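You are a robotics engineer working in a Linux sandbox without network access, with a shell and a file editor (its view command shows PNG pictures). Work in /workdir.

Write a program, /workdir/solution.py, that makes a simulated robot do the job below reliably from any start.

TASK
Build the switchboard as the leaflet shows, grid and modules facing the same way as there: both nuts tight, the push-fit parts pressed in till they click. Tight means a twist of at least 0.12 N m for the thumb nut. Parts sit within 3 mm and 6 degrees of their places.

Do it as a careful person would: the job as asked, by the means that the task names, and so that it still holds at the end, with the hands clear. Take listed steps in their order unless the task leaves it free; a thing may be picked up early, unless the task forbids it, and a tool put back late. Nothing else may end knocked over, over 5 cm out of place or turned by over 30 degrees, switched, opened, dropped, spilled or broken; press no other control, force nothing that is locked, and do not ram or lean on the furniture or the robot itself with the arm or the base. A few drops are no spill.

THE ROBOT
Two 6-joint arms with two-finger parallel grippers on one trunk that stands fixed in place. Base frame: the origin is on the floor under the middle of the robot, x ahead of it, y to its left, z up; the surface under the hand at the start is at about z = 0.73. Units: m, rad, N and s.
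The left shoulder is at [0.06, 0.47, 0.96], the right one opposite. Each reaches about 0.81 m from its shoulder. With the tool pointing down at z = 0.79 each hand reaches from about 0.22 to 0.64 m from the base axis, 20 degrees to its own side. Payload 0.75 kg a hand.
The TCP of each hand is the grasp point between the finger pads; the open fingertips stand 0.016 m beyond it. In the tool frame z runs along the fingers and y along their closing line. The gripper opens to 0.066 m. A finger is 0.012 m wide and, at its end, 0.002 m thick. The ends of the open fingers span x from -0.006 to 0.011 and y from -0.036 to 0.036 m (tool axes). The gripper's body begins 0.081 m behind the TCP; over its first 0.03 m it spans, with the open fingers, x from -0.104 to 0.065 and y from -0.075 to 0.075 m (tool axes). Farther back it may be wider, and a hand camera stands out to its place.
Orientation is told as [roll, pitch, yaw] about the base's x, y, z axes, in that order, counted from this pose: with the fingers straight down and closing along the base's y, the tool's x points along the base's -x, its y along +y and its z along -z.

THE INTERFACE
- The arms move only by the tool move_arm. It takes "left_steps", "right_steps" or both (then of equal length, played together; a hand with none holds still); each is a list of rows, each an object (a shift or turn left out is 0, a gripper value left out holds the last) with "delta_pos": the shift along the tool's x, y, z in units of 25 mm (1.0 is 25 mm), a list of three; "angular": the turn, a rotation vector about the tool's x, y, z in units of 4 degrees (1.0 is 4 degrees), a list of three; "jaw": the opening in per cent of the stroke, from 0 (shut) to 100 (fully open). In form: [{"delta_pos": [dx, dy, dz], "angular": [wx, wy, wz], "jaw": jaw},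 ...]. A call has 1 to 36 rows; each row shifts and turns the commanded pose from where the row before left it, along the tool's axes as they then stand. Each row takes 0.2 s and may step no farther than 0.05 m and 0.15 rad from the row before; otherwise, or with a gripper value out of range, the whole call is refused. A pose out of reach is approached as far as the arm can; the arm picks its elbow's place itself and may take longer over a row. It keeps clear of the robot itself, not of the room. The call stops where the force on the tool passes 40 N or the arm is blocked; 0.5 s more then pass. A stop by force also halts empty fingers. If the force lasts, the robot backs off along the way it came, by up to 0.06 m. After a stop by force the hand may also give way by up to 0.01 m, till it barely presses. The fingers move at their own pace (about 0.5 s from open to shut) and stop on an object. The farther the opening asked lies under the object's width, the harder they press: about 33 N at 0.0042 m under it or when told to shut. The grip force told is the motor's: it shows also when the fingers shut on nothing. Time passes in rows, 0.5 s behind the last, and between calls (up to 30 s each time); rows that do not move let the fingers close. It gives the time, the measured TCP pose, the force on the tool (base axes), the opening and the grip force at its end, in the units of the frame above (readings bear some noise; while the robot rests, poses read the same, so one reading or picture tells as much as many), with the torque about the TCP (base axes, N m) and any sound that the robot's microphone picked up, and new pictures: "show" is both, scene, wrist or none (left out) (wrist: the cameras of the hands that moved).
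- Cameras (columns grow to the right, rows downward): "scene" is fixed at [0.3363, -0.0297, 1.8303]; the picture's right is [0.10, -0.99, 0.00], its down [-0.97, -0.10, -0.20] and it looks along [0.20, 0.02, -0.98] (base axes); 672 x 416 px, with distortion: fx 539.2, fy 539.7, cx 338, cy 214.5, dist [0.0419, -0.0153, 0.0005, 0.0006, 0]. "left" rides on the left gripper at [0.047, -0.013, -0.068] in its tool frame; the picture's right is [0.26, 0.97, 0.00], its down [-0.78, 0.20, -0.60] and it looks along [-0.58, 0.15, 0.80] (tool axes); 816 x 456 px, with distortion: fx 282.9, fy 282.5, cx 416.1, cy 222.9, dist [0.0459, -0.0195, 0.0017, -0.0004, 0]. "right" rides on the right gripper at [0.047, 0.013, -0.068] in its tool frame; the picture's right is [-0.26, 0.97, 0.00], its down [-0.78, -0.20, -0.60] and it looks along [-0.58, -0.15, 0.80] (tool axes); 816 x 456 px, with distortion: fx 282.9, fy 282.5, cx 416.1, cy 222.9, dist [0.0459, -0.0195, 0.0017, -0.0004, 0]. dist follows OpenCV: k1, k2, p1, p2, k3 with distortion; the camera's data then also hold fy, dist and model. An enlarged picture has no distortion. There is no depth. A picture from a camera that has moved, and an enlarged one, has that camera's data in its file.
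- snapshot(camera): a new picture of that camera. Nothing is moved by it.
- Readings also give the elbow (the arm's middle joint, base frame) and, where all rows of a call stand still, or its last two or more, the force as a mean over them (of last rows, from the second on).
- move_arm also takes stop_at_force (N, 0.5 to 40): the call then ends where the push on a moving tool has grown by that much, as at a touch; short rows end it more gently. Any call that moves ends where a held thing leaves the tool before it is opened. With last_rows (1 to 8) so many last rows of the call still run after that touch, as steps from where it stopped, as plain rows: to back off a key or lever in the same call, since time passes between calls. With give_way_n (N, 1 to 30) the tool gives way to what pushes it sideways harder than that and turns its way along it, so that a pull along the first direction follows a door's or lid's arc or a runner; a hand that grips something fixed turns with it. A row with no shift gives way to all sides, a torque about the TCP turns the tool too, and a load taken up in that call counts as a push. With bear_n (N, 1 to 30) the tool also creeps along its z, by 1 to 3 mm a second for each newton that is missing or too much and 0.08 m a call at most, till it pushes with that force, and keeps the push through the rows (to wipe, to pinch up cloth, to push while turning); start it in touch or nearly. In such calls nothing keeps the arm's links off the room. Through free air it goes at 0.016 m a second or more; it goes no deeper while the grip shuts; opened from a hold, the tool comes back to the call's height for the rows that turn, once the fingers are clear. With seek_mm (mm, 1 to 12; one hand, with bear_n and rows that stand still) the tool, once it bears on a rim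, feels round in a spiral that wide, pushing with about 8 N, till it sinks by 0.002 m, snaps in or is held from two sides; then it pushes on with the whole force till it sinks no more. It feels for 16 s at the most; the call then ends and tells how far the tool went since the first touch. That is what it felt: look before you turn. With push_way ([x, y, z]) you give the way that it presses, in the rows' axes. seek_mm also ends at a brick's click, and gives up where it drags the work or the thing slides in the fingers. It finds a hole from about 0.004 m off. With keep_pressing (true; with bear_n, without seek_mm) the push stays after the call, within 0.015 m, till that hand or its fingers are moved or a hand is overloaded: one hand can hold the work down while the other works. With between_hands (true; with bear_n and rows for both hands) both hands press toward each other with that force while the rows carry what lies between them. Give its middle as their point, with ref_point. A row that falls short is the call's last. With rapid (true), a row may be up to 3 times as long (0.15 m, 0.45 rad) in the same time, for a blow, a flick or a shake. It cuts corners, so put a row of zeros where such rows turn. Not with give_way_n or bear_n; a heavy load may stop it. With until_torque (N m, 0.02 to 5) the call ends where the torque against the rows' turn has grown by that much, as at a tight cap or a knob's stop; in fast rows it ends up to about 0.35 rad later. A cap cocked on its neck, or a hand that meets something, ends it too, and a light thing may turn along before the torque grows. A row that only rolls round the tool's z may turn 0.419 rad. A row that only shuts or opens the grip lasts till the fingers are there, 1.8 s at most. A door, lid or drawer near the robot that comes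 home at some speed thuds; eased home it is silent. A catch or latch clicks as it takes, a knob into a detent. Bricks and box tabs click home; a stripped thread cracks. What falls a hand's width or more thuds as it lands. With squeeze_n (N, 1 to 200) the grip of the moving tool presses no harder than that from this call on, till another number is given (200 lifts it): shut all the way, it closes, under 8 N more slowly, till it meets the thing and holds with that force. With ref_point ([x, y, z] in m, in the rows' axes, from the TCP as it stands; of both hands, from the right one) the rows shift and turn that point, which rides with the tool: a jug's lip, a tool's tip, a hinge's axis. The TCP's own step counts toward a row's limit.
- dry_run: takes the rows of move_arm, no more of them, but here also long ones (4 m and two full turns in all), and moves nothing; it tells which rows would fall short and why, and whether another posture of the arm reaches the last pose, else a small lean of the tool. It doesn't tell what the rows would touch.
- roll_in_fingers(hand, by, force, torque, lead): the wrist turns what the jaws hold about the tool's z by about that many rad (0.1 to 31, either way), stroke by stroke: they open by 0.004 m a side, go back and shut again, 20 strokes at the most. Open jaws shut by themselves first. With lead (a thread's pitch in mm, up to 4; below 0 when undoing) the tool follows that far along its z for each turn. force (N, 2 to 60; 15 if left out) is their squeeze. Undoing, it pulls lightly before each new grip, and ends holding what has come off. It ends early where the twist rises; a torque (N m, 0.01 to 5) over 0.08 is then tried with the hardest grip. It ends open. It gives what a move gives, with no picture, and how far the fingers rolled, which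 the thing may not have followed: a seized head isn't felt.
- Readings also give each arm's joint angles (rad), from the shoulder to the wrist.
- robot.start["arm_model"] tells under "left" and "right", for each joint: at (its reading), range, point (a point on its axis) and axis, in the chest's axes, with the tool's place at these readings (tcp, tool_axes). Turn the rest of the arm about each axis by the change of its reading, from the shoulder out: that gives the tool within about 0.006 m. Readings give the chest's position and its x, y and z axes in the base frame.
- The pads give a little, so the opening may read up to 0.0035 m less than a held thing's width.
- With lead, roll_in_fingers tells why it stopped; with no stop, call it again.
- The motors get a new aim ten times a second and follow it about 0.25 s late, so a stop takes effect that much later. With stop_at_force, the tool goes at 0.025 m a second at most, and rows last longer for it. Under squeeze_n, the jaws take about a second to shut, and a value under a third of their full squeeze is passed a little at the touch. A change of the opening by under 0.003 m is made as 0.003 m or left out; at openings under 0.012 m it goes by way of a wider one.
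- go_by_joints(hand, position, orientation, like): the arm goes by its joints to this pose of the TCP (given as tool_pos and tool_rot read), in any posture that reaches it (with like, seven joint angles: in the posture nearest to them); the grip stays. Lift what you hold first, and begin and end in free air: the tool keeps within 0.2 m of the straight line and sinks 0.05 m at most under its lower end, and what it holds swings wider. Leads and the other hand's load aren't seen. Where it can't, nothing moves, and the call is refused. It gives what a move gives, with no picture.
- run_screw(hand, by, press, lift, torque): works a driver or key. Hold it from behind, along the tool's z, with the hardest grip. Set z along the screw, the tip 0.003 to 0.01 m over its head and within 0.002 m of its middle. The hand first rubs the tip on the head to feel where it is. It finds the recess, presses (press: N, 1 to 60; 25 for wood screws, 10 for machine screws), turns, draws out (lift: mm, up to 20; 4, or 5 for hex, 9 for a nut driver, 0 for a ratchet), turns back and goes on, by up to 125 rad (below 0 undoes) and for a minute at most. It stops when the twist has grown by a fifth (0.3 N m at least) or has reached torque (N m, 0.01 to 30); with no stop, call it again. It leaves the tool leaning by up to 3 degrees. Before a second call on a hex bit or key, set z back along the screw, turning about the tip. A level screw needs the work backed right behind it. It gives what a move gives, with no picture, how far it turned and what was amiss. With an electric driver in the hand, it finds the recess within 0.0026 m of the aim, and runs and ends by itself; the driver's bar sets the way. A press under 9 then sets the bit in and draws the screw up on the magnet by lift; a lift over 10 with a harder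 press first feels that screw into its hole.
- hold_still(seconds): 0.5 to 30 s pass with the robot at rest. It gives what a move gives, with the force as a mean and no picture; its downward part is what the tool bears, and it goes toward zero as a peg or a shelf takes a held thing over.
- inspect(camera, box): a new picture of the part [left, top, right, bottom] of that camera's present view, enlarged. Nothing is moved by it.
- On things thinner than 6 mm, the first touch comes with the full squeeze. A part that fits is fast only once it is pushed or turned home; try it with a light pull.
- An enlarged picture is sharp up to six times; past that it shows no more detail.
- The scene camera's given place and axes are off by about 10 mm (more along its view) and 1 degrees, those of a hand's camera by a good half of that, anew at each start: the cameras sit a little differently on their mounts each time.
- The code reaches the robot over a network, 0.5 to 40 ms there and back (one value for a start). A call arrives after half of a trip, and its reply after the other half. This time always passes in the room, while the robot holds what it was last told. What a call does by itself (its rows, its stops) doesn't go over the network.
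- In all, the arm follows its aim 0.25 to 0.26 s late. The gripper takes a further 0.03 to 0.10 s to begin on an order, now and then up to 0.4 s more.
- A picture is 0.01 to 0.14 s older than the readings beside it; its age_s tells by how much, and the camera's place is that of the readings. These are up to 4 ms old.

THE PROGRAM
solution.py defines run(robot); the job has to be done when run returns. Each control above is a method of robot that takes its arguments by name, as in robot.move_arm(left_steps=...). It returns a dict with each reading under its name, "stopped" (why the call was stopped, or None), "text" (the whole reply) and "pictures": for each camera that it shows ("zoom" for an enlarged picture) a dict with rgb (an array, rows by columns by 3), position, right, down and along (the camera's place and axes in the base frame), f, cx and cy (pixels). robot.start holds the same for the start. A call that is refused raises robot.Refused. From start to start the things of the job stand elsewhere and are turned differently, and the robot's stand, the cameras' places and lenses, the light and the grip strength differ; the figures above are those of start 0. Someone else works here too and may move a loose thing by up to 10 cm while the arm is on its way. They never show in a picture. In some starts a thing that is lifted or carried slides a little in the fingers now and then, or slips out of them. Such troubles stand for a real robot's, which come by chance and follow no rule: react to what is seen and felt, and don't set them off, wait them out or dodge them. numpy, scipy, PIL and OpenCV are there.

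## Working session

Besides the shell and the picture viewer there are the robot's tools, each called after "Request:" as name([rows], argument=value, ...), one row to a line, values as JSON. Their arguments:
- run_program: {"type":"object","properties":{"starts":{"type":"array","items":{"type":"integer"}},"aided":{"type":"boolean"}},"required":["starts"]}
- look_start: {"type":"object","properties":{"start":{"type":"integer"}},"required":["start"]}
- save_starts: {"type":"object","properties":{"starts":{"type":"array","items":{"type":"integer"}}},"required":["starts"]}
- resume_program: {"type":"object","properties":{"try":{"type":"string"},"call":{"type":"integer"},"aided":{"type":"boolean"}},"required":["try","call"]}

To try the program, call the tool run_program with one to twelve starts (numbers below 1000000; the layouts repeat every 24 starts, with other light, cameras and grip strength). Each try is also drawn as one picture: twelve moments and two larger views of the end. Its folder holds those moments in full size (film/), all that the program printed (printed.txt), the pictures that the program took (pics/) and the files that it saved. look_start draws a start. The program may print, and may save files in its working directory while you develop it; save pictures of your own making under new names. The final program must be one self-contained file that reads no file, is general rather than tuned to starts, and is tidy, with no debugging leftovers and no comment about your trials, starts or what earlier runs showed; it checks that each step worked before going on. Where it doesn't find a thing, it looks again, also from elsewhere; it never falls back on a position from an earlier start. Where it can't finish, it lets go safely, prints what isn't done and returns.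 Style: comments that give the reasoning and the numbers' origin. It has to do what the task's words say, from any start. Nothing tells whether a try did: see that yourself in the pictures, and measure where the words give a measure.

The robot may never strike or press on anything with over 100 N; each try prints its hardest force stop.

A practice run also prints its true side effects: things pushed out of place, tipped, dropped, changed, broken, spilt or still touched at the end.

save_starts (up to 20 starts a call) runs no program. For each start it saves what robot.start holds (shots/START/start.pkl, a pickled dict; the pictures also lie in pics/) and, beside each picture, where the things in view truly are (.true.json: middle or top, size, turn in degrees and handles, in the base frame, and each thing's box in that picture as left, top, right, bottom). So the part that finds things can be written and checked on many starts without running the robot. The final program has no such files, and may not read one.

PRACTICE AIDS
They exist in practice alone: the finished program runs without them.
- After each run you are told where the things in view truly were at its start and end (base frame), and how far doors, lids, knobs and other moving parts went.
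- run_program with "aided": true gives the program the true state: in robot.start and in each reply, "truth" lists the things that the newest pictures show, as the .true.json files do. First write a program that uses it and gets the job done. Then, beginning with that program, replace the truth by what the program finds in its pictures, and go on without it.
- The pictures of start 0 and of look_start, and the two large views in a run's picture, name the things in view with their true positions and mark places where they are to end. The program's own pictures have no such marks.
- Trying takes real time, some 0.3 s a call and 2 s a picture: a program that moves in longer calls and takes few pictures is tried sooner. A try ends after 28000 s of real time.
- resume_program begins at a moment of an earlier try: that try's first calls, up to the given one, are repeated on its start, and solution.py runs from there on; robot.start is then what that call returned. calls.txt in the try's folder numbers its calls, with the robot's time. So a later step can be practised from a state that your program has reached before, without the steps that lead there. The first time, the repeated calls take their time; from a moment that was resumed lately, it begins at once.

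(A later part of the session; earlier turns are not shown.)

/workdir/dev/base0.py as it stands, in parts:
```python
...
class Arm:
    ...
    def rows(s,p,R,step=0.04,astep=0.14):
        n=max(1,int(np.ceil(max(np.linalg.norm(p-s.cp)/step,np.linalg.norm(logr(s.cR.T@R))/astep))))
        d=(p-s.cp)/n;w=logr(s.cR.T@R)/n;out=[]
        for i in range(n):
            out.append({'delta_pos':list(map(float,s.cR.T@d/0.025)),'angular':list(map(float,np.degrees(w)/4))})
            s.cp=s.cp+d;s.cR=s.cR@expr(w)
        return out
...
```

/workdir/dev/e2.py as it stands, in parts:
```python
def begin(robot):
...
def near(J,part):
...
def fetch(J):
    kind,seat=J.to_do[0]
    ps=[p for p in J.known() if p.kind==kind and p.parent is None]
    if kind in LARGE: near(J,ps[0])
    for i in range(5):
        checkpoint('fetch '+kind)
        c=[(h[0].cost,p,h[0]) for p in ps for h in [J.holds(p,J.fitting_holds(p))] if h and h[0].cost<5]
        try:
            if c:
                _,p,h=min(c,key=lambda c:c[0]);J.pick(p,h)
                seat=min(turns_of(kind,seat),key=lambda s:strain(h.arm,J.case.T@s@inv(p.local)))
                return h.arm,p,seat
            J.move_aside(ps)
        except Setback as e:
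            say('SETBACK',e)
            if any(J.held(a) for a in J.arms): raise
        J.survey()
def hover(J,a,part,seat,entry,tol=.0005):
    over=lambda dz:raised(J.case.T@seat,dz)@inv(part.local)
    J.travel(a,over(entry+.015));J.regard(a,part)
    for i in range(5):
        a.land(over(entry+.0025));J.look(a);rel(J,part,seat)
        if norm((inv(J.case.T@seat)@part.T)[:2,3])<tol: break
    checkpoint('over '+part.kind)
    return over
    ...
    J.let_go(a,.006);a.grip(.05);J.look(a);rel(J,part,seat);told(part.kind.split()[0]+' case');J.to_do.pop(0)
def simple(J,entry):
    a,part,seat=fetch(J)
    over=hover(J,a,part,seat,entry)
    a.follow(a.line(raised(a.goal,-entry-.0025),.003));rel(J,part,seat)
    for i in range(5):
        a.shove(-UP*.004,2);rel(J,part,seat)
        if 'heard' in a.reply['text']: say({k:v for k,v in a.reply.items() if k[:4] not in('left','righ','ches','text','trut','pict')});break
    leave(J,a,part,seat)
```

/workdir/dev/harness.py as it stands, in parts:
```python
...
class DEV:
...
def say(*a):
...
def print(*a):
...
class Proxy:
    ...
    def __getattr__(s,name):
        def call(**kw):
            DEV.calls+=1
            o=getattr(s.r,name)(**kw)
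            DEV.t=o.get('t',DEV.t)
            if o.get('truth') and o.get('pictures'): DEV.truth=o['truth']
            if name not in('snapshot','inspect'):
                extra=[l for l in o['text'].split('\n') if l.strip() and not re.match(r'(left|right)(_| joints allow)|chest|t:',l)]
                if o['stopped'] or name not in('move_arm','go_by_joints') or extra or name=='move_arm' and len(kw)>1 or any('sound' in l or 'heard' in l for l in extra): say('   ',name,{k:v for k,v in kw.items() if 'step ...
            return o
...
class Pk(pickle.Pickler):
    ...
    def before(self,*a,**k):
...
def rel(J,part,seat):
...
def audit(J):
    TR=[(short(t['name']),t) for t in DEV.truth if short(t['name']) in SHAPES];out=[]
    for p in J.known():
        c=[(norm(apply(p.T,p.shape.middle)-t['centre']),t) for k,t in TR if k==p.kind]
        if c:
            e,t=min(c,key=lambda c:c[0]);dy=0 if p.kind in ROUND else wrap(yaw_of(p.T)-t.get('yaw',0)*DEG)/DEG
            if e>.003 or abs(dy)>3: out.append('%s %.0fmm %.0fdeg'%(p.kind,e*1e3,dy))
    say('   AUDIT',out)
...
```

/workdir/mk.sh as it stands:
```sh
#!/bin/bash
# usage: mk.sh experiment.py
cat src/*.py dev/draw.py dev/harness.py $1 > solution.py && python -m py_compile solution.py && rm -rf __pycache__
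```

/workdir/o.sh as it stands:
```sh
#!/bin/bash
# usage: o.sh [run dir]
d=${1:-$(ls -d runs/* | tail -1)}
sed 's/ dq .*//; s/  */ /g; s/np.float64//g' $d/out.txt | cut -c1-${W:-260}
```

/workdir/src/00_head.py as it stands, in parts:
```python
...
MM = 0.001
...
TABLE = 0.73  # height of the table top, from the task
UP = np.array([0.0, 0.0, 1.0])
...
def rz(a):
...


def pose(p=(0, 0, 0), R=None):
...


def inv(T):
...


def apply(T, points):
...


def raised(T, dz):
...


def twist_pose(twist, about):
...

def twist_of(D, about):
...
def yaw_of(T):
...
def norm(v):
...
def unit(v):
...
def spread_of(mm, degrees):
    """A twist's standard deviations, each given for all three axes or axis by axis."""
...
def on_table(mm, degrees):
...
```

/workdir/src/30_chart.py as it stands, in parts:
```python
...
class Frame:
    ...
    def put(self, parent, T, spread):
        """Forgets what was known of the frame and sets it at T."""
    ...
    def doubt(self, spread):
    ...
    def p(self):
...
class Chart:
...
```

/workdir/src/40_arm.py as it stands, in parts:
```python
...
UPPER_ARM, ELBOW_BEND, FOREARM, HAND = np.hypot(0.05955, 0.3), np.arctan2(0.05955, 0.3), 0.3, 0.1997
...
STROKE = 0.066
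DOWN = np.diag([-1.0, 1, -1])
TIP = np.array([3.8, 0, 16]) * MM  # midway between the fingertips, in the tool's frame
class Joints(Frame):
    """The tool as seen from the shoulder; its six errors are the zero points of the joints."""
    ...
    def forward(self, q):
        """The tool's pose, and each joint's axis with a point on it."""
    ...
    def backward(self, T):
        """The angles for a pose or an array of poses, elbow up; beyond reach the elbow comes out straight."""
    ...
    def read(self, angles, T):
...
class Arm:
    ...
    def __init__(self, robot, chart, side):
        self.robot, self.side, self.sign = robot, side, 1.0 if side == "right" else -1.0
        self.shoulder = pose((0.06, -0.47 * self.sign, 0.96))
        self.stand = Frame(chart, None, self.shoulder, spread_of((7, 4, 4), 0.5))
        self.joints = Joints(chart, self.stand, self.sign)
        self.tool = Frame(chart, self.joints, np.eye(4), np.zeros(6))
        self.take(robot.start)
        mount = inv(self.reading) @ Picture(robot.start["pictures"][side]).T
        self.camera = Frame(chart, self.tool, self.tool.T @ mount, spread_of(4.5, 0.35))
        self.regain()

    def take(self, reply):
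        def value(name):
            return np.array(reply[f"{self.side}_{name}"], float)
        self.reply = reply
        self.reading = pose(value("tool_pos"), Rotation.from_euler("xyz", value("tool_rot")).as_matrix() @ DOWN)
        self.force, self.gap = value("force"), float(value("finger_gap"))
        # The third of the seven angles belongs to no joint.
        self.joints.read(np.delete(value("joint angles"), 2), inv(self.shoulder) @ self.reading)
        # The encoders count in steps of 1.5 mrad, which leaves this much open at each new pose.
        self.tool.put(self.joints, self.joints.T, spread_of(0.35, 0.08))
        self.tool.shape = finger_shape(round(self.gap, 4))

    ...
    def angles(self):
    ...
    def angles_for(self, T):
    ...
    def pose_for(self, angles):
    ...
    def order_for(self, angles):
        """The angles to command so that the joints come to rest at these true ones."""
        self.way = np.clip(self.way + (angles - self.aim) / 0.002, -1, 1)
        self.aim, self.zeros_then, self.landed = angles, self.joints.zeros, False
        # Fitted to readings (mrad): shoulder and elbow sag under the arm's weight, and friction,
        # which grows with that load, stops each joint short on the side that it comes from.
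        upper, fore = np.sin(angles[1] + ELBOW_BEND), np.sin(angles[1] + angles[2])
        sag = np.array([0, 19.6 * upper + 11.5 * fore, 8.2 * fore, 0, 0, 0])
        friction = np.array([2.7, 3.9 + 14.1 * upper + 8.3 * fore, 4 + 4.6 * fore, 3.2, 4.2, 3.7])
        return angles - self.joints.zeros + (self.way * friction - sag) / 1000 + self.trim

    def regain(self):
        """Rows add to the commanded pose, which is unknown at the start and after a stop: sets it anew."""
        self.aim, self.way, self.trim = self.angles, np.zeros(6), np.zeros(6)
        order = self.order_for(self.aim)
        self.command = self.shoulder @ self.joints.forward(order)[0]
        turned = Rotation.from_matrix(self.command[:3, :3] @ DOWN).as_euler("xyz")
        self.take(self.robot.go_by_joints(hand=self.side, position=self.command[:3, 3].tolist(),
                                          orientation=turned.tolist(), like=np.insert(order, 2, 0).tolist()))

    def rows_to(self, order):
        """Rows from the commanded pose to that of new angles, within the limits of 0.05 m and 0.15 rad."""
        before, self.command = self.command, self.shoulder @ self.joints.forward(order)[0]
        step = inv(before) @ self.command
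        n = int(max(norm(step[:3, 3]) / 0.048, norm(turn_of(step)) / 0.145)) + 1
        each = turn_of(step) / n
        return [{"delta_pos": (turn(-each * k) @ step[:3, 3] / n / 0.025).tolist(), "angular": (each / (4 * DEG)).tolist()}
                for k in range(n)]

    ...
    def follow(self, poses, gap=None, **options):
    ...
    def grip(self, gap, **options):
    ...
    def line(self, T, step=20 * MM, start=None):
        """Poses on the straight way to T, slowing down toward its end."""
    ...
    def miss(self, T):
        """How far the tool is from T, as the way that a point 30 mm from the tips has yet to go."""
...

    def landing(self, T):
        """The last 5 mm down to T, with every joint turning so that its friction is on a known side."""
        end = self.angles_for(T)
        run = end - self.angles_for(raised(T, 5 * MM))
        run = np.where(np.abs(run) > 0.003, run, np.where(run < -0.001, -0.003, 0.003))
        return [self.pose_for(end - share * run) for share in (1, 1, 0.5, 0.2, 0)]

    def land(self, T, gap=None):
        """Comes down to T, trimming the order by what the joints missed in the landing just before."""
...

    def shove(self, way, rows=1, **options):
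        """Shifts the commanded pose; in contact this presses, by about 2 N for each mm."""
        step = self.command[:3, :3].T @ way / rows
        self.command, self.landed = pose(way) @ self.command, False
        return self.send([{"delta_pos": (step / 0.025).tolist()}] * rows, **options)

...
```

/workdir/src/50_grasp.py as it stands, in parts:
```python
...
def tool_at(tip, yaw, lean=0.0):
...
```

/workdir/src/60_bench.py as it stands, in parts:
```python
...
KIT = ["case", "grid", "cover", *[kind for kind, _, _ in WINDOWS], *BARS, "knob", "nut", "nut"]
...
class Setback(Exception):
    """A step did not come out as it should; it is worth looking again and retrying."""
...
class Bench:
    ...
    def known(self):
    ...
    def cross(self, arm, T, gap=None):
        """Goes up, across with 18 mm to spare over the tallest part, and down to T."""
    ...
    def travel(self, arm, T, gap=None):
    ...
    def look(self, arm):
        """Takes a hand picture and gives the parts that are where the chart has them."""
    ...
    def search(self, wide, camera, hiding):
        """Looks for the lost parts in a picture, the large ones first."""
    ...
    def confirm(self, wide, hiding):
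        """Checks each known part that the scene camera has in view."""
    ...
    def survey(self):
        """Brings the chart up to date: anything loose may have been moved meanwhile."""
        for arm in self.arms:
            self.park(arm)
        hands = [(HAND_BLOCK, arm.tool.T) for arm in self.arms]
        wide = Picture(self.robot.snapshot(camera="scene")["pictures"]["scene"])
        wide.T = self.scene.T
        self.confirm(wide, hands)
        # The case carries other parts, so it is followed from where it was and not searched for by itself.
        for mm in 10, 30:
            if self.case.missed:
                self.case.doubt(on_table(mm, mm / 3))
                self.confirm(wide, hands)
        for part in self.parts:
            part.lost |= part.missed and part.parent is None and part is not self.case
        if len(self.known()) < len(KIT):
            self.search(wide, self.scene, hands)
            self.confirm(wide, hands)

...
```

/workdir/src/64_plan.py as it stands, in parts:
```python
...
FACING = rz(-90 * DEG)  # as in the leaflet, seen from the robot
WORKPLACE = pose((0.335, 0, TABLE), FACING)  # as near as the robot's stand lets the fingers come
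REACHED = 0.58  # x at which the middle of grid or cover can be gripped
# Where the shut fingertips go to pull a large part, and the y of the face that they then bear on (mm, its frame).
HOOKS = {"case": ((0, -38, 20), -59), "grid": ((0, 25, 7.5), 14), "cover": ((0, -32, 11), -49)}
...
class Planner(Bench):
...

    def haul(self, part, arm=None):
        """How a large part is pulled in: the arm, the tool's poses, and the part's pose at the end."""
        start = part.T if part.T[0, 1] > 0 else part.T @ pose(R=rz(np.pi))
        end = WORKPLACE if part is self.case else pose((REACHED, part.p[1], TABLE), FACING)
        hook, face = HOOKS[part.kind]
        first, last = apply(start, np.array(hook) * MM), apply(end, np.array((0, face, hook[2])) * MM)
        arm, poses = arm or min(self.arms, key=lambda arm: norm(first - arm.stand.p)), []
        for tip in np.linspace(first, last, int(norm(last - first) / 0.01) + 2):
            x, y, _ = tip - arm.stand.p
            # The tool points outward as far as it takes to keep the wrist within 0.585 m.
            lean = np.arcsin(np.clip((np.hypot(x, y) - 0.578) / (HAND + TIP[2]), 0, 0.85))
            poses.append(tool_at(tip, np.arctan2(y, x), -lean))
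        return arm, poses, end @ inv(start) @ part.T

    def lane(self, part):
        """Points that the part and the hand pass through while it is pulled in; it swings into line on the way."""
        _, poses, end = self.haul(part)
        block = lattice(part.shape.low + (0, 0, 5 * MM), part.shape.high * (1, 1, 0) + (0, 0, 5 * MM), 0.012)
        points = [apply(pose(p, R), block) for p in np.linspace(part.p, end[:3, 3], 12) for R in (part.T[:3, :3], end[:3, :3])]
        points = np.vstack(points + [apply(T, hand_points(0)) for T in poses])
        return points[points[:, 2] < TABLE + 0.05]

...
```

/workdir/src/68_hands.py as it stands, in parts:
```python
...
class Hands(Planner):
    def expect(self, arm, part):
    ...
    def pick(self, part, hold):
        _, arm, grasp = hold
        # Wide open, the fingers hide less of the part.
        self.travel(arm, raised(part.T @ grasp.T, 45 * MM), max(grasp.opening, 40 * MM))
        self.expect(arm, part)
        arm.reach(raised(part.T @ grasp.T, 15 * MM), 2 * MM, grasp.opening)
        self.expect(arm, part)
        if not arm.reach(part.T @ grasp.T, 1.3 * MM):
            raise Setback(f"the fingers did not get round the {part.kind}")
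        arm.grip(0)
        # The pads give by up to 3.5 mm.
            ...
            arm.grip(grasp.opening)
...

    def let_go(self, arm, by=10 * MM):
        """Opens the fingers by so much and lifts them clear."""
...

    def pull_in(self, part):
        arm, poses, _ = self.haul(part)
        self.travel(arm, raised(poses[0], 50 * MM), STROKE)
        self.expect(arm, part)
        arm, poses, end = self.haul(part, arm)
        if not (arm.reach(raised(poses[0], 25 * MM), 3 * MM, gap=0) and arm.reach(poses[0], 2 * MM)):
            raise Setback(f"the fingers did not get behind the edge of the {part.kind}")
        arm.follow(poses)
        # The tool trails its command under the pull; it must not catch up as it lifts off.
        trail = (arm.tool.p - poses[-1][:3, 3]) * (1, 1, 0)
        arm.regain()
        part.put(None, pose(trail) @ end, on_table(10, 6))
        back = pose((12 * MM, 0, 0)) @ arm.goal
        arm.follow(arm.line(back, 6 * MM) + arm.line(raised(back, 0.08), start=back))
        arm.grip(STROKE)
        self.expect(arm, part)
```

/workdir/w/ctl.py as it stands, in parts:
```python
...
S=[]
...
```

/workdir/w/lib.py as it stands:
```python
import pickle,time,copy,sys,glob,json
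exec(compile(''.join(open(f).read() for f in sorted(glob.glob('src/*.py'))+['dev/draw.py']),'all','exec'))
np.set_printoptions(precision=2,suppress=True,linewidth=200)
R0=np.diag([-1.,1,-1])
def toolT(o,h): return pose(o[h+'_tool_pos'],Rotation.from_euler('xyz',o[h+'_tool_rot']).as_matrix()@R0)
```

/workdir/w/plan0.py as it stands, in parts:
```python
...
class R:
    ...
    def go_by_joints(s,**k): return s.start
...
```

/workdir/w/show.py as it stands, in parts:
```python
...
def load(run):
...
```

View /workdir/w/a.png

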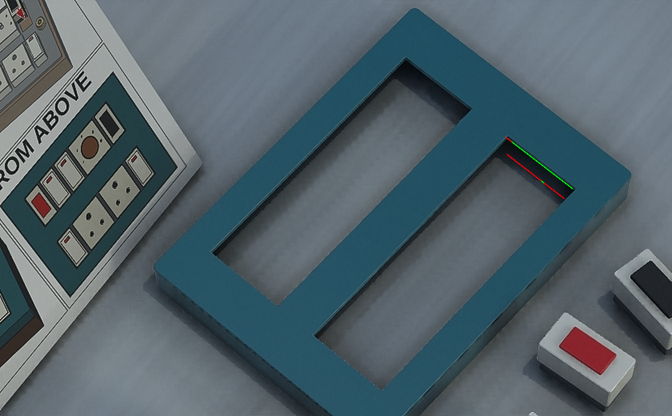

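```bash
cd /workdir && sed -i "s/|chest|t:'/|chest|head pan|t:'/" dev/harness.py && cat > w/lag2.py <<'EOF'
exec(open('w/lib.py').read())
run=sys.argv[1];a,b=map(int,sys.argv[2:4])
L=[l for l in pickle.load(open(f'runs/{run}/log.pkl','rb')) if 'command' in l]
ch=Chart()
np.set_printoptions(precision=1,suppress=True,linewidth=200,formatter={'float':lambda x:'%5.1f'%x})
q0=None
for l in L:
    if a<=l['call']<=b:
        sg=1. if l['h']=='right' else -1.
        j=Joints(ch,None,sg);S=inv(pose((.06,-.47*sg,.96)))
        qc,qr=j.backward(S@l['command']),j.backward(S@l['reading'])
        if q0 is None: q0=qr
        print(l['call'],l['h'][0],'cmd-q',(qc-qr)*1e3,'q',(qr-q0)*1e3,'way',np.round(l['way']).astype(int))
EOF
python w/lag2.py 017_start37 290 304; python w/lag2.py 017_start28 507 515; python w/lag2.py 017_start28 167 171; sed -n 1,40p w/ctl3.py | head -50
```

```text
290 r cmd-q [  0.3  -4.4  -3.6   3.2   0.5  -3.2] q [  0.0   0.0   0.0   0.0   0.0   0.0] way [ 1  1  1  0 -1  1]
292 r cmd-q [  1.2  -6.3  -0.6   4.3  -4.1   2.3] q [ -1.8  -0.9  -1.8  -2.7   2.7  -7.9] way [ 1  1  1  1 -1  1]
294 r cmd-q [  1.4  -6.8  -8.7  -0.6   2.7   2.6] q [ -0.5  -4.5  11.9  -0.4 -11.4  -1.9] way [ 1  1  1  0 -1  1]
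296 r cmd-q [  1.9  -6.1  -9.5   3.5  -4.2   1.9] q [  0.1  -7.0   9.0 -10.3  -2.6   2.0] way [ 1  1  1  0 -1  1]
298 r cmd-q [  0.2  -4.2  -6.6   5.9  -0.6   0.8] q [  2.3  -9.0   6.5 -11.0 -12.6   2.7] way [ 1  1  1  0 -1  1]
300 r cmd-q [  1.0   5.2  -8.9   5.5  -6.0  -1.1] q [  1.6  -1.7   9.6  -9.2 -24.7   2.2] way [ 1  1  1  1 -1  1]
301 r cmd-q [  0.9  12.3  -8.9   6.0 -13.0  -2.1] q [  1.7  -1.3  10.0  -9.1 -25.5   2.3] way [ 1  1  1  1 -1  1]
302 r cmd-q [  1.4  19.1  -7.7   4.7 -21.9  -3.4] q [  1.2  -0.5   8.9  -7.3 -24.2   2.6] way [ 1  1  1  1 -1  1]
303 r cmd-q [  1.9  27.3  -9.1   3.9 -27.0  -3.0] q [  0.7  -1.1  10.2  -5.8 -26.6   1.3] way [ 1  1  1  1 -1  1]
304 r cmd-q [  1.9  33.8  -8.5   4.4 -34.2  -3.8] q [  0.7   0.1   9.4  -5.8 -26.9   1.2] way [ 1  1  1  1 -1  1]
507 l cmd-q [  4.1  -6.4   0.0   3.0  -5.0   4.3] q [  0.0   0.0   0.0   0.0   0.0   0.0] way [ 0  1  1  1 -1  1]
509 l cmd-q [  0.9  -6.1  -0.5   3.5  -2.5   1.5] q [  5.2  -2.3   0.4  -0.7  -3.3   4.5] way [ 1  1  1  1 -1  1]
511 l cmd-q [  3.5  -6.0  -7.5   1.7   1.4   5.9] q [  0.9  -2.8   7.0   1.3  -5.9  -1.0] way [ 1  1  1  1 -1  1]
513 l cmd-q [  3.5  -4.6  -6.5   2.8   3.1  -1.1] q [  2.2  -4.2   1.0  -0.8  -4.5   8.6] way [ 1  1  1  1 -1  1]
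515 l cmd-q [  4.5 -13.6  12.3   1.8 -10.2  -0.6] q [  1.6   5.7 -18.6   0.6  10.9   4.1] way [ 1  1  1  1 -1  1]
167 r cmd-q [  2.9  -6.6  -6.1   0.8  -2.8   5.6] q [  0.0   0.0   0.0   0.0   0.0   0.0] way [ 1  1  1  1 -1  1]
168 r cmd-q [  4.4 -16.2  -0.2  -2.2  -8.8   7.8] q [ -1.4   8.1 -10.1   2.4   7.0  -0.7] way [ 1  1  1  1 -1  1]
169 r cmd-q [  0.5 -12.7   6.4   6.9  -5.2  -5.7] q [  3.6  -2.6 -13.8  -8.9  -0.6  14.8] way [ 1  1  1  1 -1  1]
170 r cmd-q [  2.3 -19.1  20.0   5.6 -11.9   3.4] q [ -0.5   4.1 -22.0  -2.1   7.4  -3.0] way [ 1  1  1  1 -1  1]
171 r cmd-q [  2.5 -12.6  -6.5  -2.9 -11.6   6.6] q [  0.1  40.9 -10.1   7.8 -35.3  -2.9] way [ 1  1 -1  1 -1  1]
exec(open('w/ctl.py').read().split("if __name__")[0])
W,H=780,150
cols=[]
for s in (S[0],S[3]):
    s=[o for o in s if o['tag']!='pose'];q0=s[0]['path'][0];ims=[]
    for j in range(6):
        im=np.full((H,W,3),255,np.uint8);k=[5,1,2,4,4,4][j]*1e3
        for v in range(-70,71,10):
            y=int(H/2-v*k/1e3);cv2.line(im,(0,y),(W,y),(225,225,225))
        for key,col in (('c',(0,0,255)),('q',(0,0,0))):
            p=np.array([(10+i*10.5,H/2-((o['path'][-1] if key=='c' else o['q'])-q0)[j]*k) for i,o in enumerate(s)]).astype(np.int32)
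            cv2.polylines(im,[p],False,col,1,cv2.LINE_AA)
            for a in p: cv2.circle(im,tuple(a),2,col,-1)
        im[-1]=0;ims.append(im)
    cols.append(np.vstack(ims))
cv2.imwrite('w/a.png',np.hstack(cols))
```

```bash
cd /workdir && cat > w/e.py <<'EOF'
def gj(a,order):
    a.command=a.shoulder@a.joints.forward(order)[0]
    turned=Rotation.from_matrix(a.command[:3,:3]@DOWN).as_euler('xyz')
    a.take(a.robot.go_by_joints(hand=a.side,position=a.command[:3,3].tolist(),orientation=turned.tolist(),like=np.insert(order,2,0).tolist()))
def main(robot):
    J=Hands(robot);DEV.loud=False;rng=np.random.default_rng(0);out=[]
    for a,T0 in ((J.arms[1],tool_at((.33,0,TABLE+.1),np.pi/2,0)),(J.arms[0],tool_at((.39,0,TABLE+.1),-np.pi/2,0))):
        J.travel(a,T0)
        for mode in 'abcd':
            D=[]
            for i in range(12):
                T=pose(rng.uniform(-.002,.002,3))@T0
                end=a.angles_for(T);run=end-a.angles_for(raised(T,.005));sg=np.where(run<-.001,-1,1)
                if mode=='a':
                    a.landed=False;a.land(T)
                if mode=='b':
                    gj(a,a.order_for(end-sg*np.maximum(abs(run),.008)));gj(a,a.order_for(end))
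                if mode=='c':
                    a.follow([a.pose_for(end-sg*np.maximum(abs(run),.008))]*3+[T])
                if mode=='d':
                    gj(a,a.order_for(end))
                o=a.joints.backward(inv(a.shoulder)@a.command)
                D.append(np.r_[(o-a.joints.angles)*1e3,twist_of(a.tool.T@inv(T),apply(T,TIP))[:3]*1e3]);out.append((a.side,mode,o,a.joints.angles,a.way.copy(),a.reply['t']))
            D=np.array(D);say(a.side,mode,'mean',D.mean(0),'sd',D.std(0))
    pickle.dump(out,open('land.pkl','wb'))
EOF
./mk.sh w/e.py
```

```text
(no output)
```

Request:
run_program(starts=[37], aided=true)

```text
start 37: the program ran to its end; ended at 141 s after 126 calls; force stops 0; side effects: none; picture: runs/018_start37/film.png
truly, at the start (base frame, m): switchboard case middle [0.624, 0.0, 0.755], turned -100.0 degrees; module grid middle [0.722, 0.231, 0.737], turned -89.0 degrees; red terminal bar middle [0.433, -0.014, 0.738], turned -72.0 degrees; black terminal bar middle [0.508, -0.064, 0.738], turned -89.0 degrees; thumb nut middle [0.463, -0.086, 0.735], turned -71.0 degrees; thumb nut middle [0.412, -0.12, 0.735], turned -94.0 degrees; pilot module middle [0.547, -0.253, 0.746], turned -102.0 degrees; switch module middle [0.615, 0.359, 0.747], turned -86.0 degrees; switch module middle [0.467, 0.262, 0.747], turned -108.0 degrees; fan regulator middle [0.559, -0.174, 0.749], turned -85.0 degrees; fuse module middle [0.512, -0.337, 0.746], turned -82.0 degrees; switch module middle [0.607, 0.226, 0.747], turned -105.0 degrees; outlet module middle [0.385, 0.269, 0.745], turned -105.0 degrees; outlet module middle [0.396, 0.173, 0.745], turned -80.0 degrees; switch module middle [0.488, 0.026, 0.747], turned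 -97.0 degrees; regulator knob middle [0.368, -0.192, 0.737], turned -91.0 degrees
truly, at the end (base frame, m): switchboard case middle [0.624, 0.0, 0.755], turned -100.0 degrees; module grid middle [0.722, 0.231, 0.737], turned -89.0 degrees; red terminal bar middle [0.433, -0.014, 0.738], turned -72.0 degrees; black terminal bar middle [0.508, -0.064, 0.738], turned -89.0 degrees; thumb nut middle [0.463, -0.086, 0.735], turned -71.0 degrees; thumb nut middle [0.412, -0.12, 0.735], turned -94.0 degrees; pilot module middle [0.547, -0.253, 0.746], turned -102.0 degrees; switch module middle [0.615, 0.359, 0.747], turned -86.0 degrees; switch module middle [0.467, 0.262, 0.747], turned -108.0 degrees; fan regulator middle [0.559, -0.174, 0.749], turned -85.0 degrees; fuse module middle [0.512, -0.337, 0.746], turned -82.0 degrees; switch module middle [0.607, 0.226, 0.747], turned -105.0 degrees; outlet module middle [0.385, 0.269, 0.745], turned -105.0 degrees; outlet module middle [0.396, 0.173, 0.745], turned -80.0 degrees; switch module middle [0.488, 0.026, 0.747], turned -97.0 degrees; regulator knob middle [0.368, -0.192, 0.737], turned -91.0 degrees
```

```bash
cd /workdir && ./o.sh | grep -v go_by
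```

```text
 16 27.0 right a mean [ 2.8 -5.9 -0.88 2.52 -4.35 4.71 0.29 -0.93 -1.59] sd [1.07 2.07 3.24 1.75 3.58 2.79 0.55 0.48 0.84]
 40 45.6 right b mean [ 2.83 -5.21 0.43 3.03 -4.25 3.7 -0.18 -0.04 -0.89] sd [1.35 2.54 3. 1.86 3.55 1.68 0.17 0.18 0.56]
 52 61.6 right c mean [ 2.34 -2.92 -2.73 4.12 -3.74 3.21 -0.49 -0.56 -0.58] sd [1.18 2.01 4.63 1.61 5.16 3.48 0.54 0.47 0.62]
 64 70.6 right d mean [ -0.45 -18.64 -5.08 1.28 -2.74 0.98 -0.82 0.42 -0.81] sd [ 3.12 16.03 7.78 0.95 3.77 4.01 0.71 0.67 1.27]
 78 97.2 left a mean [ 1.79 -8.39 -2.66 3.18 -4.16 4.7 -0.31 1.23 -2.97] sd [1.01 4.05 3.58 1.19 3.72 1.66 0.6 0.78 2.1 ]
 102 115.8 left b mean [ 2.39 -6.34 0.86 2.95 -4.85 7.59 -0.37 -0.11 -1.06] sd [1.12 2.04 3.25 1.83 2.55 1.32 0.3 0.31 1.11]
 114 132.2 left c mean [ 1.98 -2.41 -7.22 3.12 -0.18 5.69 -0.84 0.3 -1.35] sd [1.5 3.01 4.97 1.75 3.64 2.33 0.64 0.36 1.39]
 126 141.2 left d mean [ 0.1 -28.45 -5.98 0.7 -1.88 -0.33 -0.57 -0.51 -0.55] sd [ 1.98 21.35 9.79 1.12 6.04 3.1 0.79 0.43 1.75]
 126 141.2 real 81 s, cpu 1 s
```

```bash
cd /workdir && python - <<'EOF'
s=open('src/40_arm.py').read()
s=s.replace("        self.aim, self.zeros_then, self.landed = angles, self.joints.zeros, False\n","        self.aim, self.wanted = angles, None\n").replace(" / 1000 + self.trim"," / 1000")
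a=s.index('    def regain');b=s.index('    def rows_to')
s=s[:a]+'''    def set_joints(self, angles):
        """A short move by the joints. It repeats to 0.3 mm, where rows end up to 1 mm off."""
        order = self.order_for(angles)
        self.command = self.shoulder @ self.joints.forward(order)[0]
        turned = Rotation.from_matrix(self.command[:3, :3] @ DOWN).as_euler("xyz")
        self.take(self.robot.go_by_joints(hand=self.side, position=self.command[:3, 3].tolist(),
                                          orientation=turned.tolist(), like=np.insert(order, 2, 0).tolist()))

    def regain(self):
        """Commands the pose that the tool has. Rows add to the command, which is unknown after a stop."""
        self.aim, self.way, self.trim = self.angles, np.zeros(6), np.zeros(6)
        self.set_joints(self.aim)

'''+s[b:]
a=s.index('    def landing(');b=s.index('    def shove')
s=s[:a]+'''    def counted(self, angles):
        """The pose that the encoders give at these true angles."""
        return self.shoulder @ self.joints.forward(angles - self.joints.zeros)[0]

    def land(self, T, run_up=True):
        """Comes down to a pose close by, trimmed by what the joints missed in the landing just before."""
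        if self.wanted is not None:
            short = twist_of(self.wanted @ inv(self.counted(self.angles)), apply(self.wanted, TIP))
            self.trim = np.clip(self.trim + 0.6 * short, -spread_of(4, 1), spread_of(4, 1))
        end = self.angles_for(twist_pose(self.trim, apply(T, TIP)) @ T)
        if run_up:
            # Every joint turns at least 4 mrad, so that its friction ends on a known side.
            run = self.angles_for(T) - self.angles_for(raised(T, 4 * MM))
            self.set_joints(end - np.where(run < 0, -1, 1) * np.maximum(np.abs(run), 0.004))
        self.set_joints(end)
        self.wanted = self.counted(self.angles_for(T))

    def reach(self, T, within):
        """Lands until the tool is that near to T; False if it stays 2 mm farther off."""
        for count in range(4):
            self.land(T, run_up=count > 0)
            if self.miss(T) < within:
                break
        return self.miss(T) < within + 2 * MM

'''+s[b:]
s=s.replace("self.command, self.landed = pose(way) @ self.command, False","self.command, self.wanted = pose(way) @ self.command, None")
s=s.replace('''        self.reply = reply
''','''        self.reply = reply
        self.heard += str(reply.get("heard", ""))
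''').replace('''        self.take(robot.start)
''','''        self.heard = ""
        self.take(robot.start)
''')
open('src/40_arm.py','w').write(s)

s=open('src/64_plan.py').read()
a=s.index('# Where the shut');b=s.index('SPOTS')
s=s[:a]+'''# Where the fingertips go to pull a large part, and their y once they bear on it (mm, its frame). The heavy
# case is pinched by its near wall; for grid and cover the shut fingers hook behind the rib and the near strip.
HOOKS = {"case": ((0, -70, 22), -71), "grid": ((0, 25, 7.5), 14), "cover": ((0, -32, 11), -49)}
'''+s[b:]
a=s.index('    def haul');b=s.index('    def lane')
s=s[:a]+'''    def haul(self, part, arm=None):
        """How a large part is pulled in: the arm, the tool's poses, and the part's pose at the end."""
        start = part.T if part.T[0, 1] > 0 else part.T @ pose(R=rz(np.pi))
        end = WORKPLACE if part is self.case else pose((REACHED, part.p[1], TABLE), FACING)
        hook, face = HOOKS[part.kind]
        first, last = apply(start, np.array(hook) * MM), apply(end, np.array((0, face, hook[2])) * MM)
        # The case goes to the arm that faces its near wall least, for that one's pads lie flattest on it.
        arm = arm or min(self.arms, key=lambda a: (first - a.stand.p) @ start[:3, 1] if part is self.case else norm(first - a.stand.p))
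        poses = []
        for share in np.linspace(0, 1, int(norm(last - first) / 0.01) + 2):
            tip = first + share * (last - first)
            out = (tip - arm.stand.p) * (1, 1, 0)
            yaw = np.arctan2(out[1], out[0])
            if part is self.case:
                yaw = arm.sign * np.pi / 2 + (1 - share) * yaw_of(start @ inv(end))
            # The tool points outward as far as it takes to keep the wrist within 0.58 m.
            lean = np.arcsin(np.clip((norm(out) - 0.578) / (HAND + TIP[2]), 0, 0.85))
            poses.append(twist_pose(np.r_[0, 0, 0, lean * unit(np.cross(out, UP))], tip) @ tool_at(tip, yaw))
        return arm, poses, end @ inv(start) @ part.T

'''+s[b:]
s=s.replace("pose((0.335, 0, TABLE), FACING)","pose((0.345, 0, TABLE), FACING)")
open('src/64_plan.py','w').write(s)

s=open('src/68_hands.py').read()
s=s.replace('''        arm.reach(raised(part.T @ grasp.T, 15 * MM), 2 * MM, grasp.opening)
''','''        arm.follow(arm.line(raised(part.T @ grasp.T, 16 * MM), 12 * MM), grasp.opening)
''')
a=s.index('    def pull_in')
s=s[:a]+'''    def pull_in(self, part):
        arm, poses, _ = self.haul(part)
        self.travel(arm, raised(poses[0], 50 * MM), STROKE)
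        self.expect(arm, part)
        arm, poses, end = self.haul(part, arm)
        pinch = part is self.case
        arm.follow(arm.line(raised(poses[0], 30 * MM), 6 * MM), 36 * MM * pinch)
        if not arm.reach(poses[0], 2 * MM):
            raise Setback(f"the fingers did not get behind the edge of the {part.kind}")
        if pinch:
            # The full squeeze of the slanted pads would tip the case up.
            arm.grip(0, squeeze_n=15)
        arm.follow(poses)
        # The tool trails its command under the pull; it must not catch up as it lifts off.
        trail = (arm.tool.p - poses[-1][:3, 3]) * (1, 1, 0)
        arm.regain()
        part.put(None, pose(trail) @ end, on_table(10, 6))
        arm.follow(arm.line(pose(trail + (0 if pinch else 12 * MM, 0, 0)) @ poses[-1], 5 * MM))
        self.let_go(arm, 20 * MM * pinch)
        arm.follow(arm.line(raised(arm.goal, 50 * MM)), STROKE, squeeze_n=200)
        self.expect(arm, part)


'''
open('src/68_hands.py','w').write(s)

s=open('src/60_bench.py').read()
a=s.index('        # The case carries');b=s.index('        if len(self.known()) < len(KIT):\n            self.search(wide')
s=s[:a]+'''        # Once the case carries other parts it no longer looks like itself, and is followed from where it was.
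        laden = any(part.parent is self.case for part in self.parts)
        for mm in 10, 30:
            if laden and self.case.missed:
                self.case.doubt(on_table(mm, mm / 3))
                self.confirm(wide, hands)
        for part in self.parts[laden:]:
            part.lost |= part.missed and part.parent is None
'''+s[b:]
open('src/60_bench.py','w').write(s)
s=open('dev/e2.py').read()
s=s.replace("a.land(over(entry+.0025));J.look(a)","a.land(over(entry+.003));J.expect(a,J.case)").replace("    a.follow(a.line(raised(a.goal,-entry-.0025),.003));rel(J,part,seat)","    a.land(over(entry-.004),False);rel(J,part,seat);J.look(a);rel(J,part,seat)\n    if entry>.008: a.shove(-UP*(entry-.006),3);rel(J,part,seat)")
s=s.replace("def simple(J,entry):","def simple(J,entry,n=6):").replace("    for i in range(5):\n        a.shove","    for i in range(n):\n        a.shove").replace("say({k:v for k,v in a.reply.items() if k[:4] not in('left','righ','ches','text','trut','pict')});break","break")
open('dev/e2.py','w').write(s)
s=open('dev/harness.py').read()
s=s.replace("if e>.003 or abs(dy)>3","if e>.012 or abs(dy)>3")
open('dev/harness.py','w').write(s)
EOF
cat dev/e2.py - > w/e.py <<'EOF'
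def main(robot):
    J=begin(robot)
    near(J,J.case)
    simple(J,.0065);simple(J,.0065);simple(J,.015,1)
    a,part,seat=fetch(J);hover(J,a,part,seat,.011)
EOF
./mk.sh w/e.py
```

```text
(no output)
```

Request:
run_program(starts=[28,37], aided=true)

```text
start 28: the program ran to its end; ended at 428 s after 419 calls; force stops 0; side effects: bd nut1 is still touched; picture: runs/019_start28/film.png
truly, at the start (base frame, m): switchboard case middle [0.625, -0.007, 0.755], turned -97.0 degrees; module grid middle [0.703, 0.224, 0.737], turned -92.0 degrees; red terminal bar middle [0.471, 0.031, 0.738], turned -67.0 degrees; black terminal bar middle [0.489, -0.053, 0.738], turned -108.0 degrees; thumb nut middle [0.412, -0.045, 0.735], turned -93.0 degrees; thumb nut middle [0.46, -0.162, 0.735], turned -67.0 degrees; pilot module middle [0.588, -0.263, 0.746], turned -98.0 degrees; switch module middle [0.568, 0.352, 0.747], turned -105.0 degrees; switch module middle [0.499, 0.223, 0.747], turned -64.0 degrees; fan regulator middle [0.554, -0.182, 0.749], turned -81.0 degrees; fuse module middle [0.544, -0.316, 0.746], turned -111.0 degrees; switch module middle [0.567, 0.2, 0.747], turned -116.0 degrees; outlet module middle [0.479, 0.298, 0.745], turned -121.0 degrees; outlet module middle [0.493, 0.138, 0.745], turned -78.0 degrees; switch module middle [0.559, 0.133, 0.747], turned -98.0 degrees; regulator knob middle [0.389, -0.241, 0.737], turned -82.0 degrees
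truly, at the end (base frame, m): switchboard case middle [0.348, 0.006, 0.755], turned -90.0 degrees; module grid middle [0.348, 0.007, 0.773], turned -90.0 degrees; red terminal bar middle [0.376, 0.006, 0.748], turned -90.0 degrees; black terminal bar middle [0.32, 0.007, 0.748], turned -90.0 degrees; thumb nut middle [0.388, -0.155, 0.735], turned -124.0 degrees; thumb nut middle [0.347, -0.08, 0.789], turned -38.0 degrees; switch module middle [0.561, 0.387, 0.747], turned -59.0 degrees; switch module middle [0.304, 0.183, 0.747], turned -60.0 degrees; fan regulator middle [0.554, -0.182, 0.749], turned -81.0 degrees; fuse module middle [0.544, -0.316, 0.746], turned -111.0 degrees; switch module middle [0.324, 0.264, 0.747], turned -28.0 degrees; outlet module middle [0.423, 0.286, 0.745], turned -60.0 degrees; outlet module middle [0.404, 0.185, 0.745], turned -30.0 degrees; switch module middle [0.461, 0.365, 0.747], turned -59.0 degrees; regulator knob middle [0.389, -0.241, 0.737], turned -82.0 degrees; cover plate middle [0.707, -0.296, 0.741], turned -88.0 degrees

start 37: the program ran to its end; ended at 220 s after 230 calls; force stops 0; side effects: bd bar0 is still touched; picture: runs/019_start37/film.png
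truly, at the start (base frame, m): switchboard case middle [0.624, 0.0, 0.755], turned -100.0 degrees; module grid middle [0.722, 0.231, 0.737], turned -89.0 degrees; red terminal bar middle [0.433, -0.014, 0.738], turned -72.0 degrees; black terminal bar middle [0.508, -0.064, 0.738], turned -89.0 degrees; thumb nut middle [0.463, -0.086, 0.735], turned -71.0 degrees; thumb nut middle [0.412, -0.12, 0.735], turned -94.0 degrees; pilot module middle [0.547, -0.253, 0.746], turned -102.0 degrees; switch module middle [0.615, 0.359, 0.747], turned -86.0 degrees; switch module middle [0.467, 0.262, 0.747], turned -108.0 degrees; fan regulator middle [0.559, -0.174, 0.749], turned -85.0 degrees; fuse module middle [0.512, -0.337, 0.746], turned -82.0 degrees; switch module middle [0.607, 0.226, 0.747], turned -105.0 degrees; outlet module middle [0.385, 0.269, 0.745], turned -105.0 degrees; outlet module middle [0.396, 0.173, 0.745], turned -80.0 degrees; switch module middle [0.488, 0.026, 0.747], turned -97.0 degrees; regulator knob middle [0.368, -0.192, 0.737], turned -91.0 degrees
truly, at the end (base frame, m): switchboard case middle [0.351, 0.005, 0.755], turned -91.0 degrees; module grid middle [0.722, 0.231, 0.737], turned -89.0 degrees; red terminal bar middle [0.378, 0.004, 0.755], turned -91.0 degrees; black terminal bar middle [0.332, -0.259, 0.738], turned -60.0 degrees; thumb nut middle [0.31, -0.16, 0.735], turned -72.0 degrees; thumb nut middle [0.431, -0.16, 0.735], turned -124.0 degrees; switch module middle [0.615, 0.359, 0.747], turned -86.0 degrees; switch module middle [0.467, 0.262, 0.747], turned -108.0 degrees; switch module middle [0.607, 0.226, 0.747], turned -105.0 degrees; outlet module middle [0.385, 0.269, 0.745], turned -105.0 degrees;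 outlet module middle [0.396, 0.173, 0.745], turned -80.0 degrees; switch module middle [0.311, 0.174, 0.747], turned -2.0 degrees; regulator knob middle [0.368, -0.192, 0.737], turned -91.0 degrees; cover plate middle [0.685, -0.278, 0.741], turned -91.0 degrees
ast):
  File "solution.py", line 1519, in run
    try: main(Proxy(robot))
         ~~~~^^^^^^^^^^^^^^
  File "solution.py", line 1581, in main
    simple(J,.0065);simple(J,.0065);simple(J,.015,1)
    ~~~~~~^^^^^^^^^
  File "solution.py", line 1571, in simple
    over=hover(J,a,part,seat,entry)
  File "solution.py", line 1562, in hover
    a.land(over(entry+.003));J.expect(a,J.case);rel(J,part,seat)
                             ~~~~~~~~^^^^^^^^^^
  File "solution.py", line 1324, in expect
    raise Setback(f"the {part.kind} is not where it was")
<run_path>.Setback: the case is not where it was
```

```bash
cd /workdir && for s in 28 37; do echo "--- $s"; W=120 ./o.sh runs/019_start$s | grep -E "pull_in|SETBACK|AUDIT \[.+\]|REL|heard|real|Trace|TRUTH|over" | uniq -f2 | head -60; done
```

```text
--- 28
 26 8.9 ## search ['case', 'grid', 'cover', 'outlet', 'outlet', 'regulator', 'switch', 'switch', 'switch', 'switch', 'pi
 160 149.7 ## pull_in case@(628,-14)
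 198 198.1 REL [ 0.2 -1.1 8.6 -0.5 0.2 -0.1]
 201 199.8 REL [-1. -0.3 9.1 -0.2 0.3 -0.1]
 204 201.6 REL [ 0.3 -0.4 9.8 0.2 -0. 0.2]
 204 201.6 ===== over red bar
 205 202.5 REL [-0.8 -0.9 4.2 -0.1 -0. 0.2]
 206 202.5 REL [-0.8 -1. 4.4 -0.2 0. 0.2]
 207 203.6 REL [-0.7 -0.9 3.4 -0.3 -0. 0.3]
 208 204.6 REL [-0.6 -0.6 3. -0.2 -0. 0.3]
 209 205.5 move_arm {} | None | heard: snap
 209 205.5 REL [-0.6 -0.4 1.8 -0.3 -0. 0.4]
 214 209.8 REL [ 0.4 0.2 0.8 -0. 0.1 -0.1]
 214 209.8 TRUTH switchboard case [0.348, 0.007, 0.755] -90.0 0 [0.73, 0.781]
 214 209.8 TRUTH red terminal bar [0.376, 0.007, 0.748] -90.0 0 [0.74, 0.756]
 228 230.4 REL [-0. -0.4 7.7 -0.5 -0.1 -0.1]
 228 230.4 ===== over black bar
 229 231.3 REL [-0.3 -0.6 3. 0.2 -0.1 0.1]
 230 231.3 REL [-0.1 -0.9 2.9 0.2 -0.1 0.1]
 231 232.4 REL [-0.2 -0.6 3. 0.2 -0.1 0.1]
 232 233.4 move_arm {} | None | heard: snap
 232 233.4 REL [ 0.2 -0.7 1.9 0.3 -0.1 0.2]
 237 237.6 REL [-0.6 -0.2 0.3 -1.2 0.7 -0.1]
 237 237.6 TRUTH switchboard case [0.348, 0.006, 0.755] -90.0 0 [0.73, 0.781]
 237 237.6 TRUTH black terminal bar [0.32, 0.007, 0.748] -90.0 0 [0.74, 0.756]
 351 352.0 ## pull_in grid@(708,216)
 387 394.9 REL [-0.5 -0.3 16.6 -0. 0.2 -0.2]
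 390 396.7 REL [-0.1 -0.3 16.7 0.1 -0. 0.2]
 390 396.7 ===== over grid
 391 397.7 REL [-0.6 -0.8 11.5 -0.2 0. -0.1]
 392 397.7 REL [-0.7 -0.8 11.3 -0.2 0. -0. ]
 393 399.2 REL [-0.6 -0.7 1.5 -0.4 0.1 -0.1]
 394 400.1 REL [ 0. -0.2 0.1 -0.2 -0. -0.1]
 399 404.3 REL [-0.6 -0.6 1.3 1.1 1.2 0.6]
 399 404.3 TRUTH switchboard case [0.348, 0.006, 0.755] -90.0 0 [0.73, 0.781]
 399 404.3 TRUTH module grid [0.348, 0.007, 0.773] -90.0 0 [0.766, 0.78]
 419 427.5 REL [-0. -0.2 13.1 -0.6 0.1 0. ]
 419 427.5 ===== over nut
 419 427.5 real 410 s, cpu 30 s
--- 37
 27 7.5 ## search ['case', 'grid', 'cover', 'outlet', 'outlet', 'regulator', 'switch', 'switch', 'switch', 'switch', 'pi
 189 173.4 ## pull_in case@(624,0)
 227 218.5 REL [ 0.5 -0.3 8.3 0.2 0. 0. ]
 230 220.2 Traceback (most recent call last):
 over=hover(J,a,part,seat,entry)
 File "solution.py", line 1562, in hover
 a.land(over(entry+.003));J.expect(a,J.case);rel(J,part,seat)
 230 220.2 real 228 s, cpu 19 s
```

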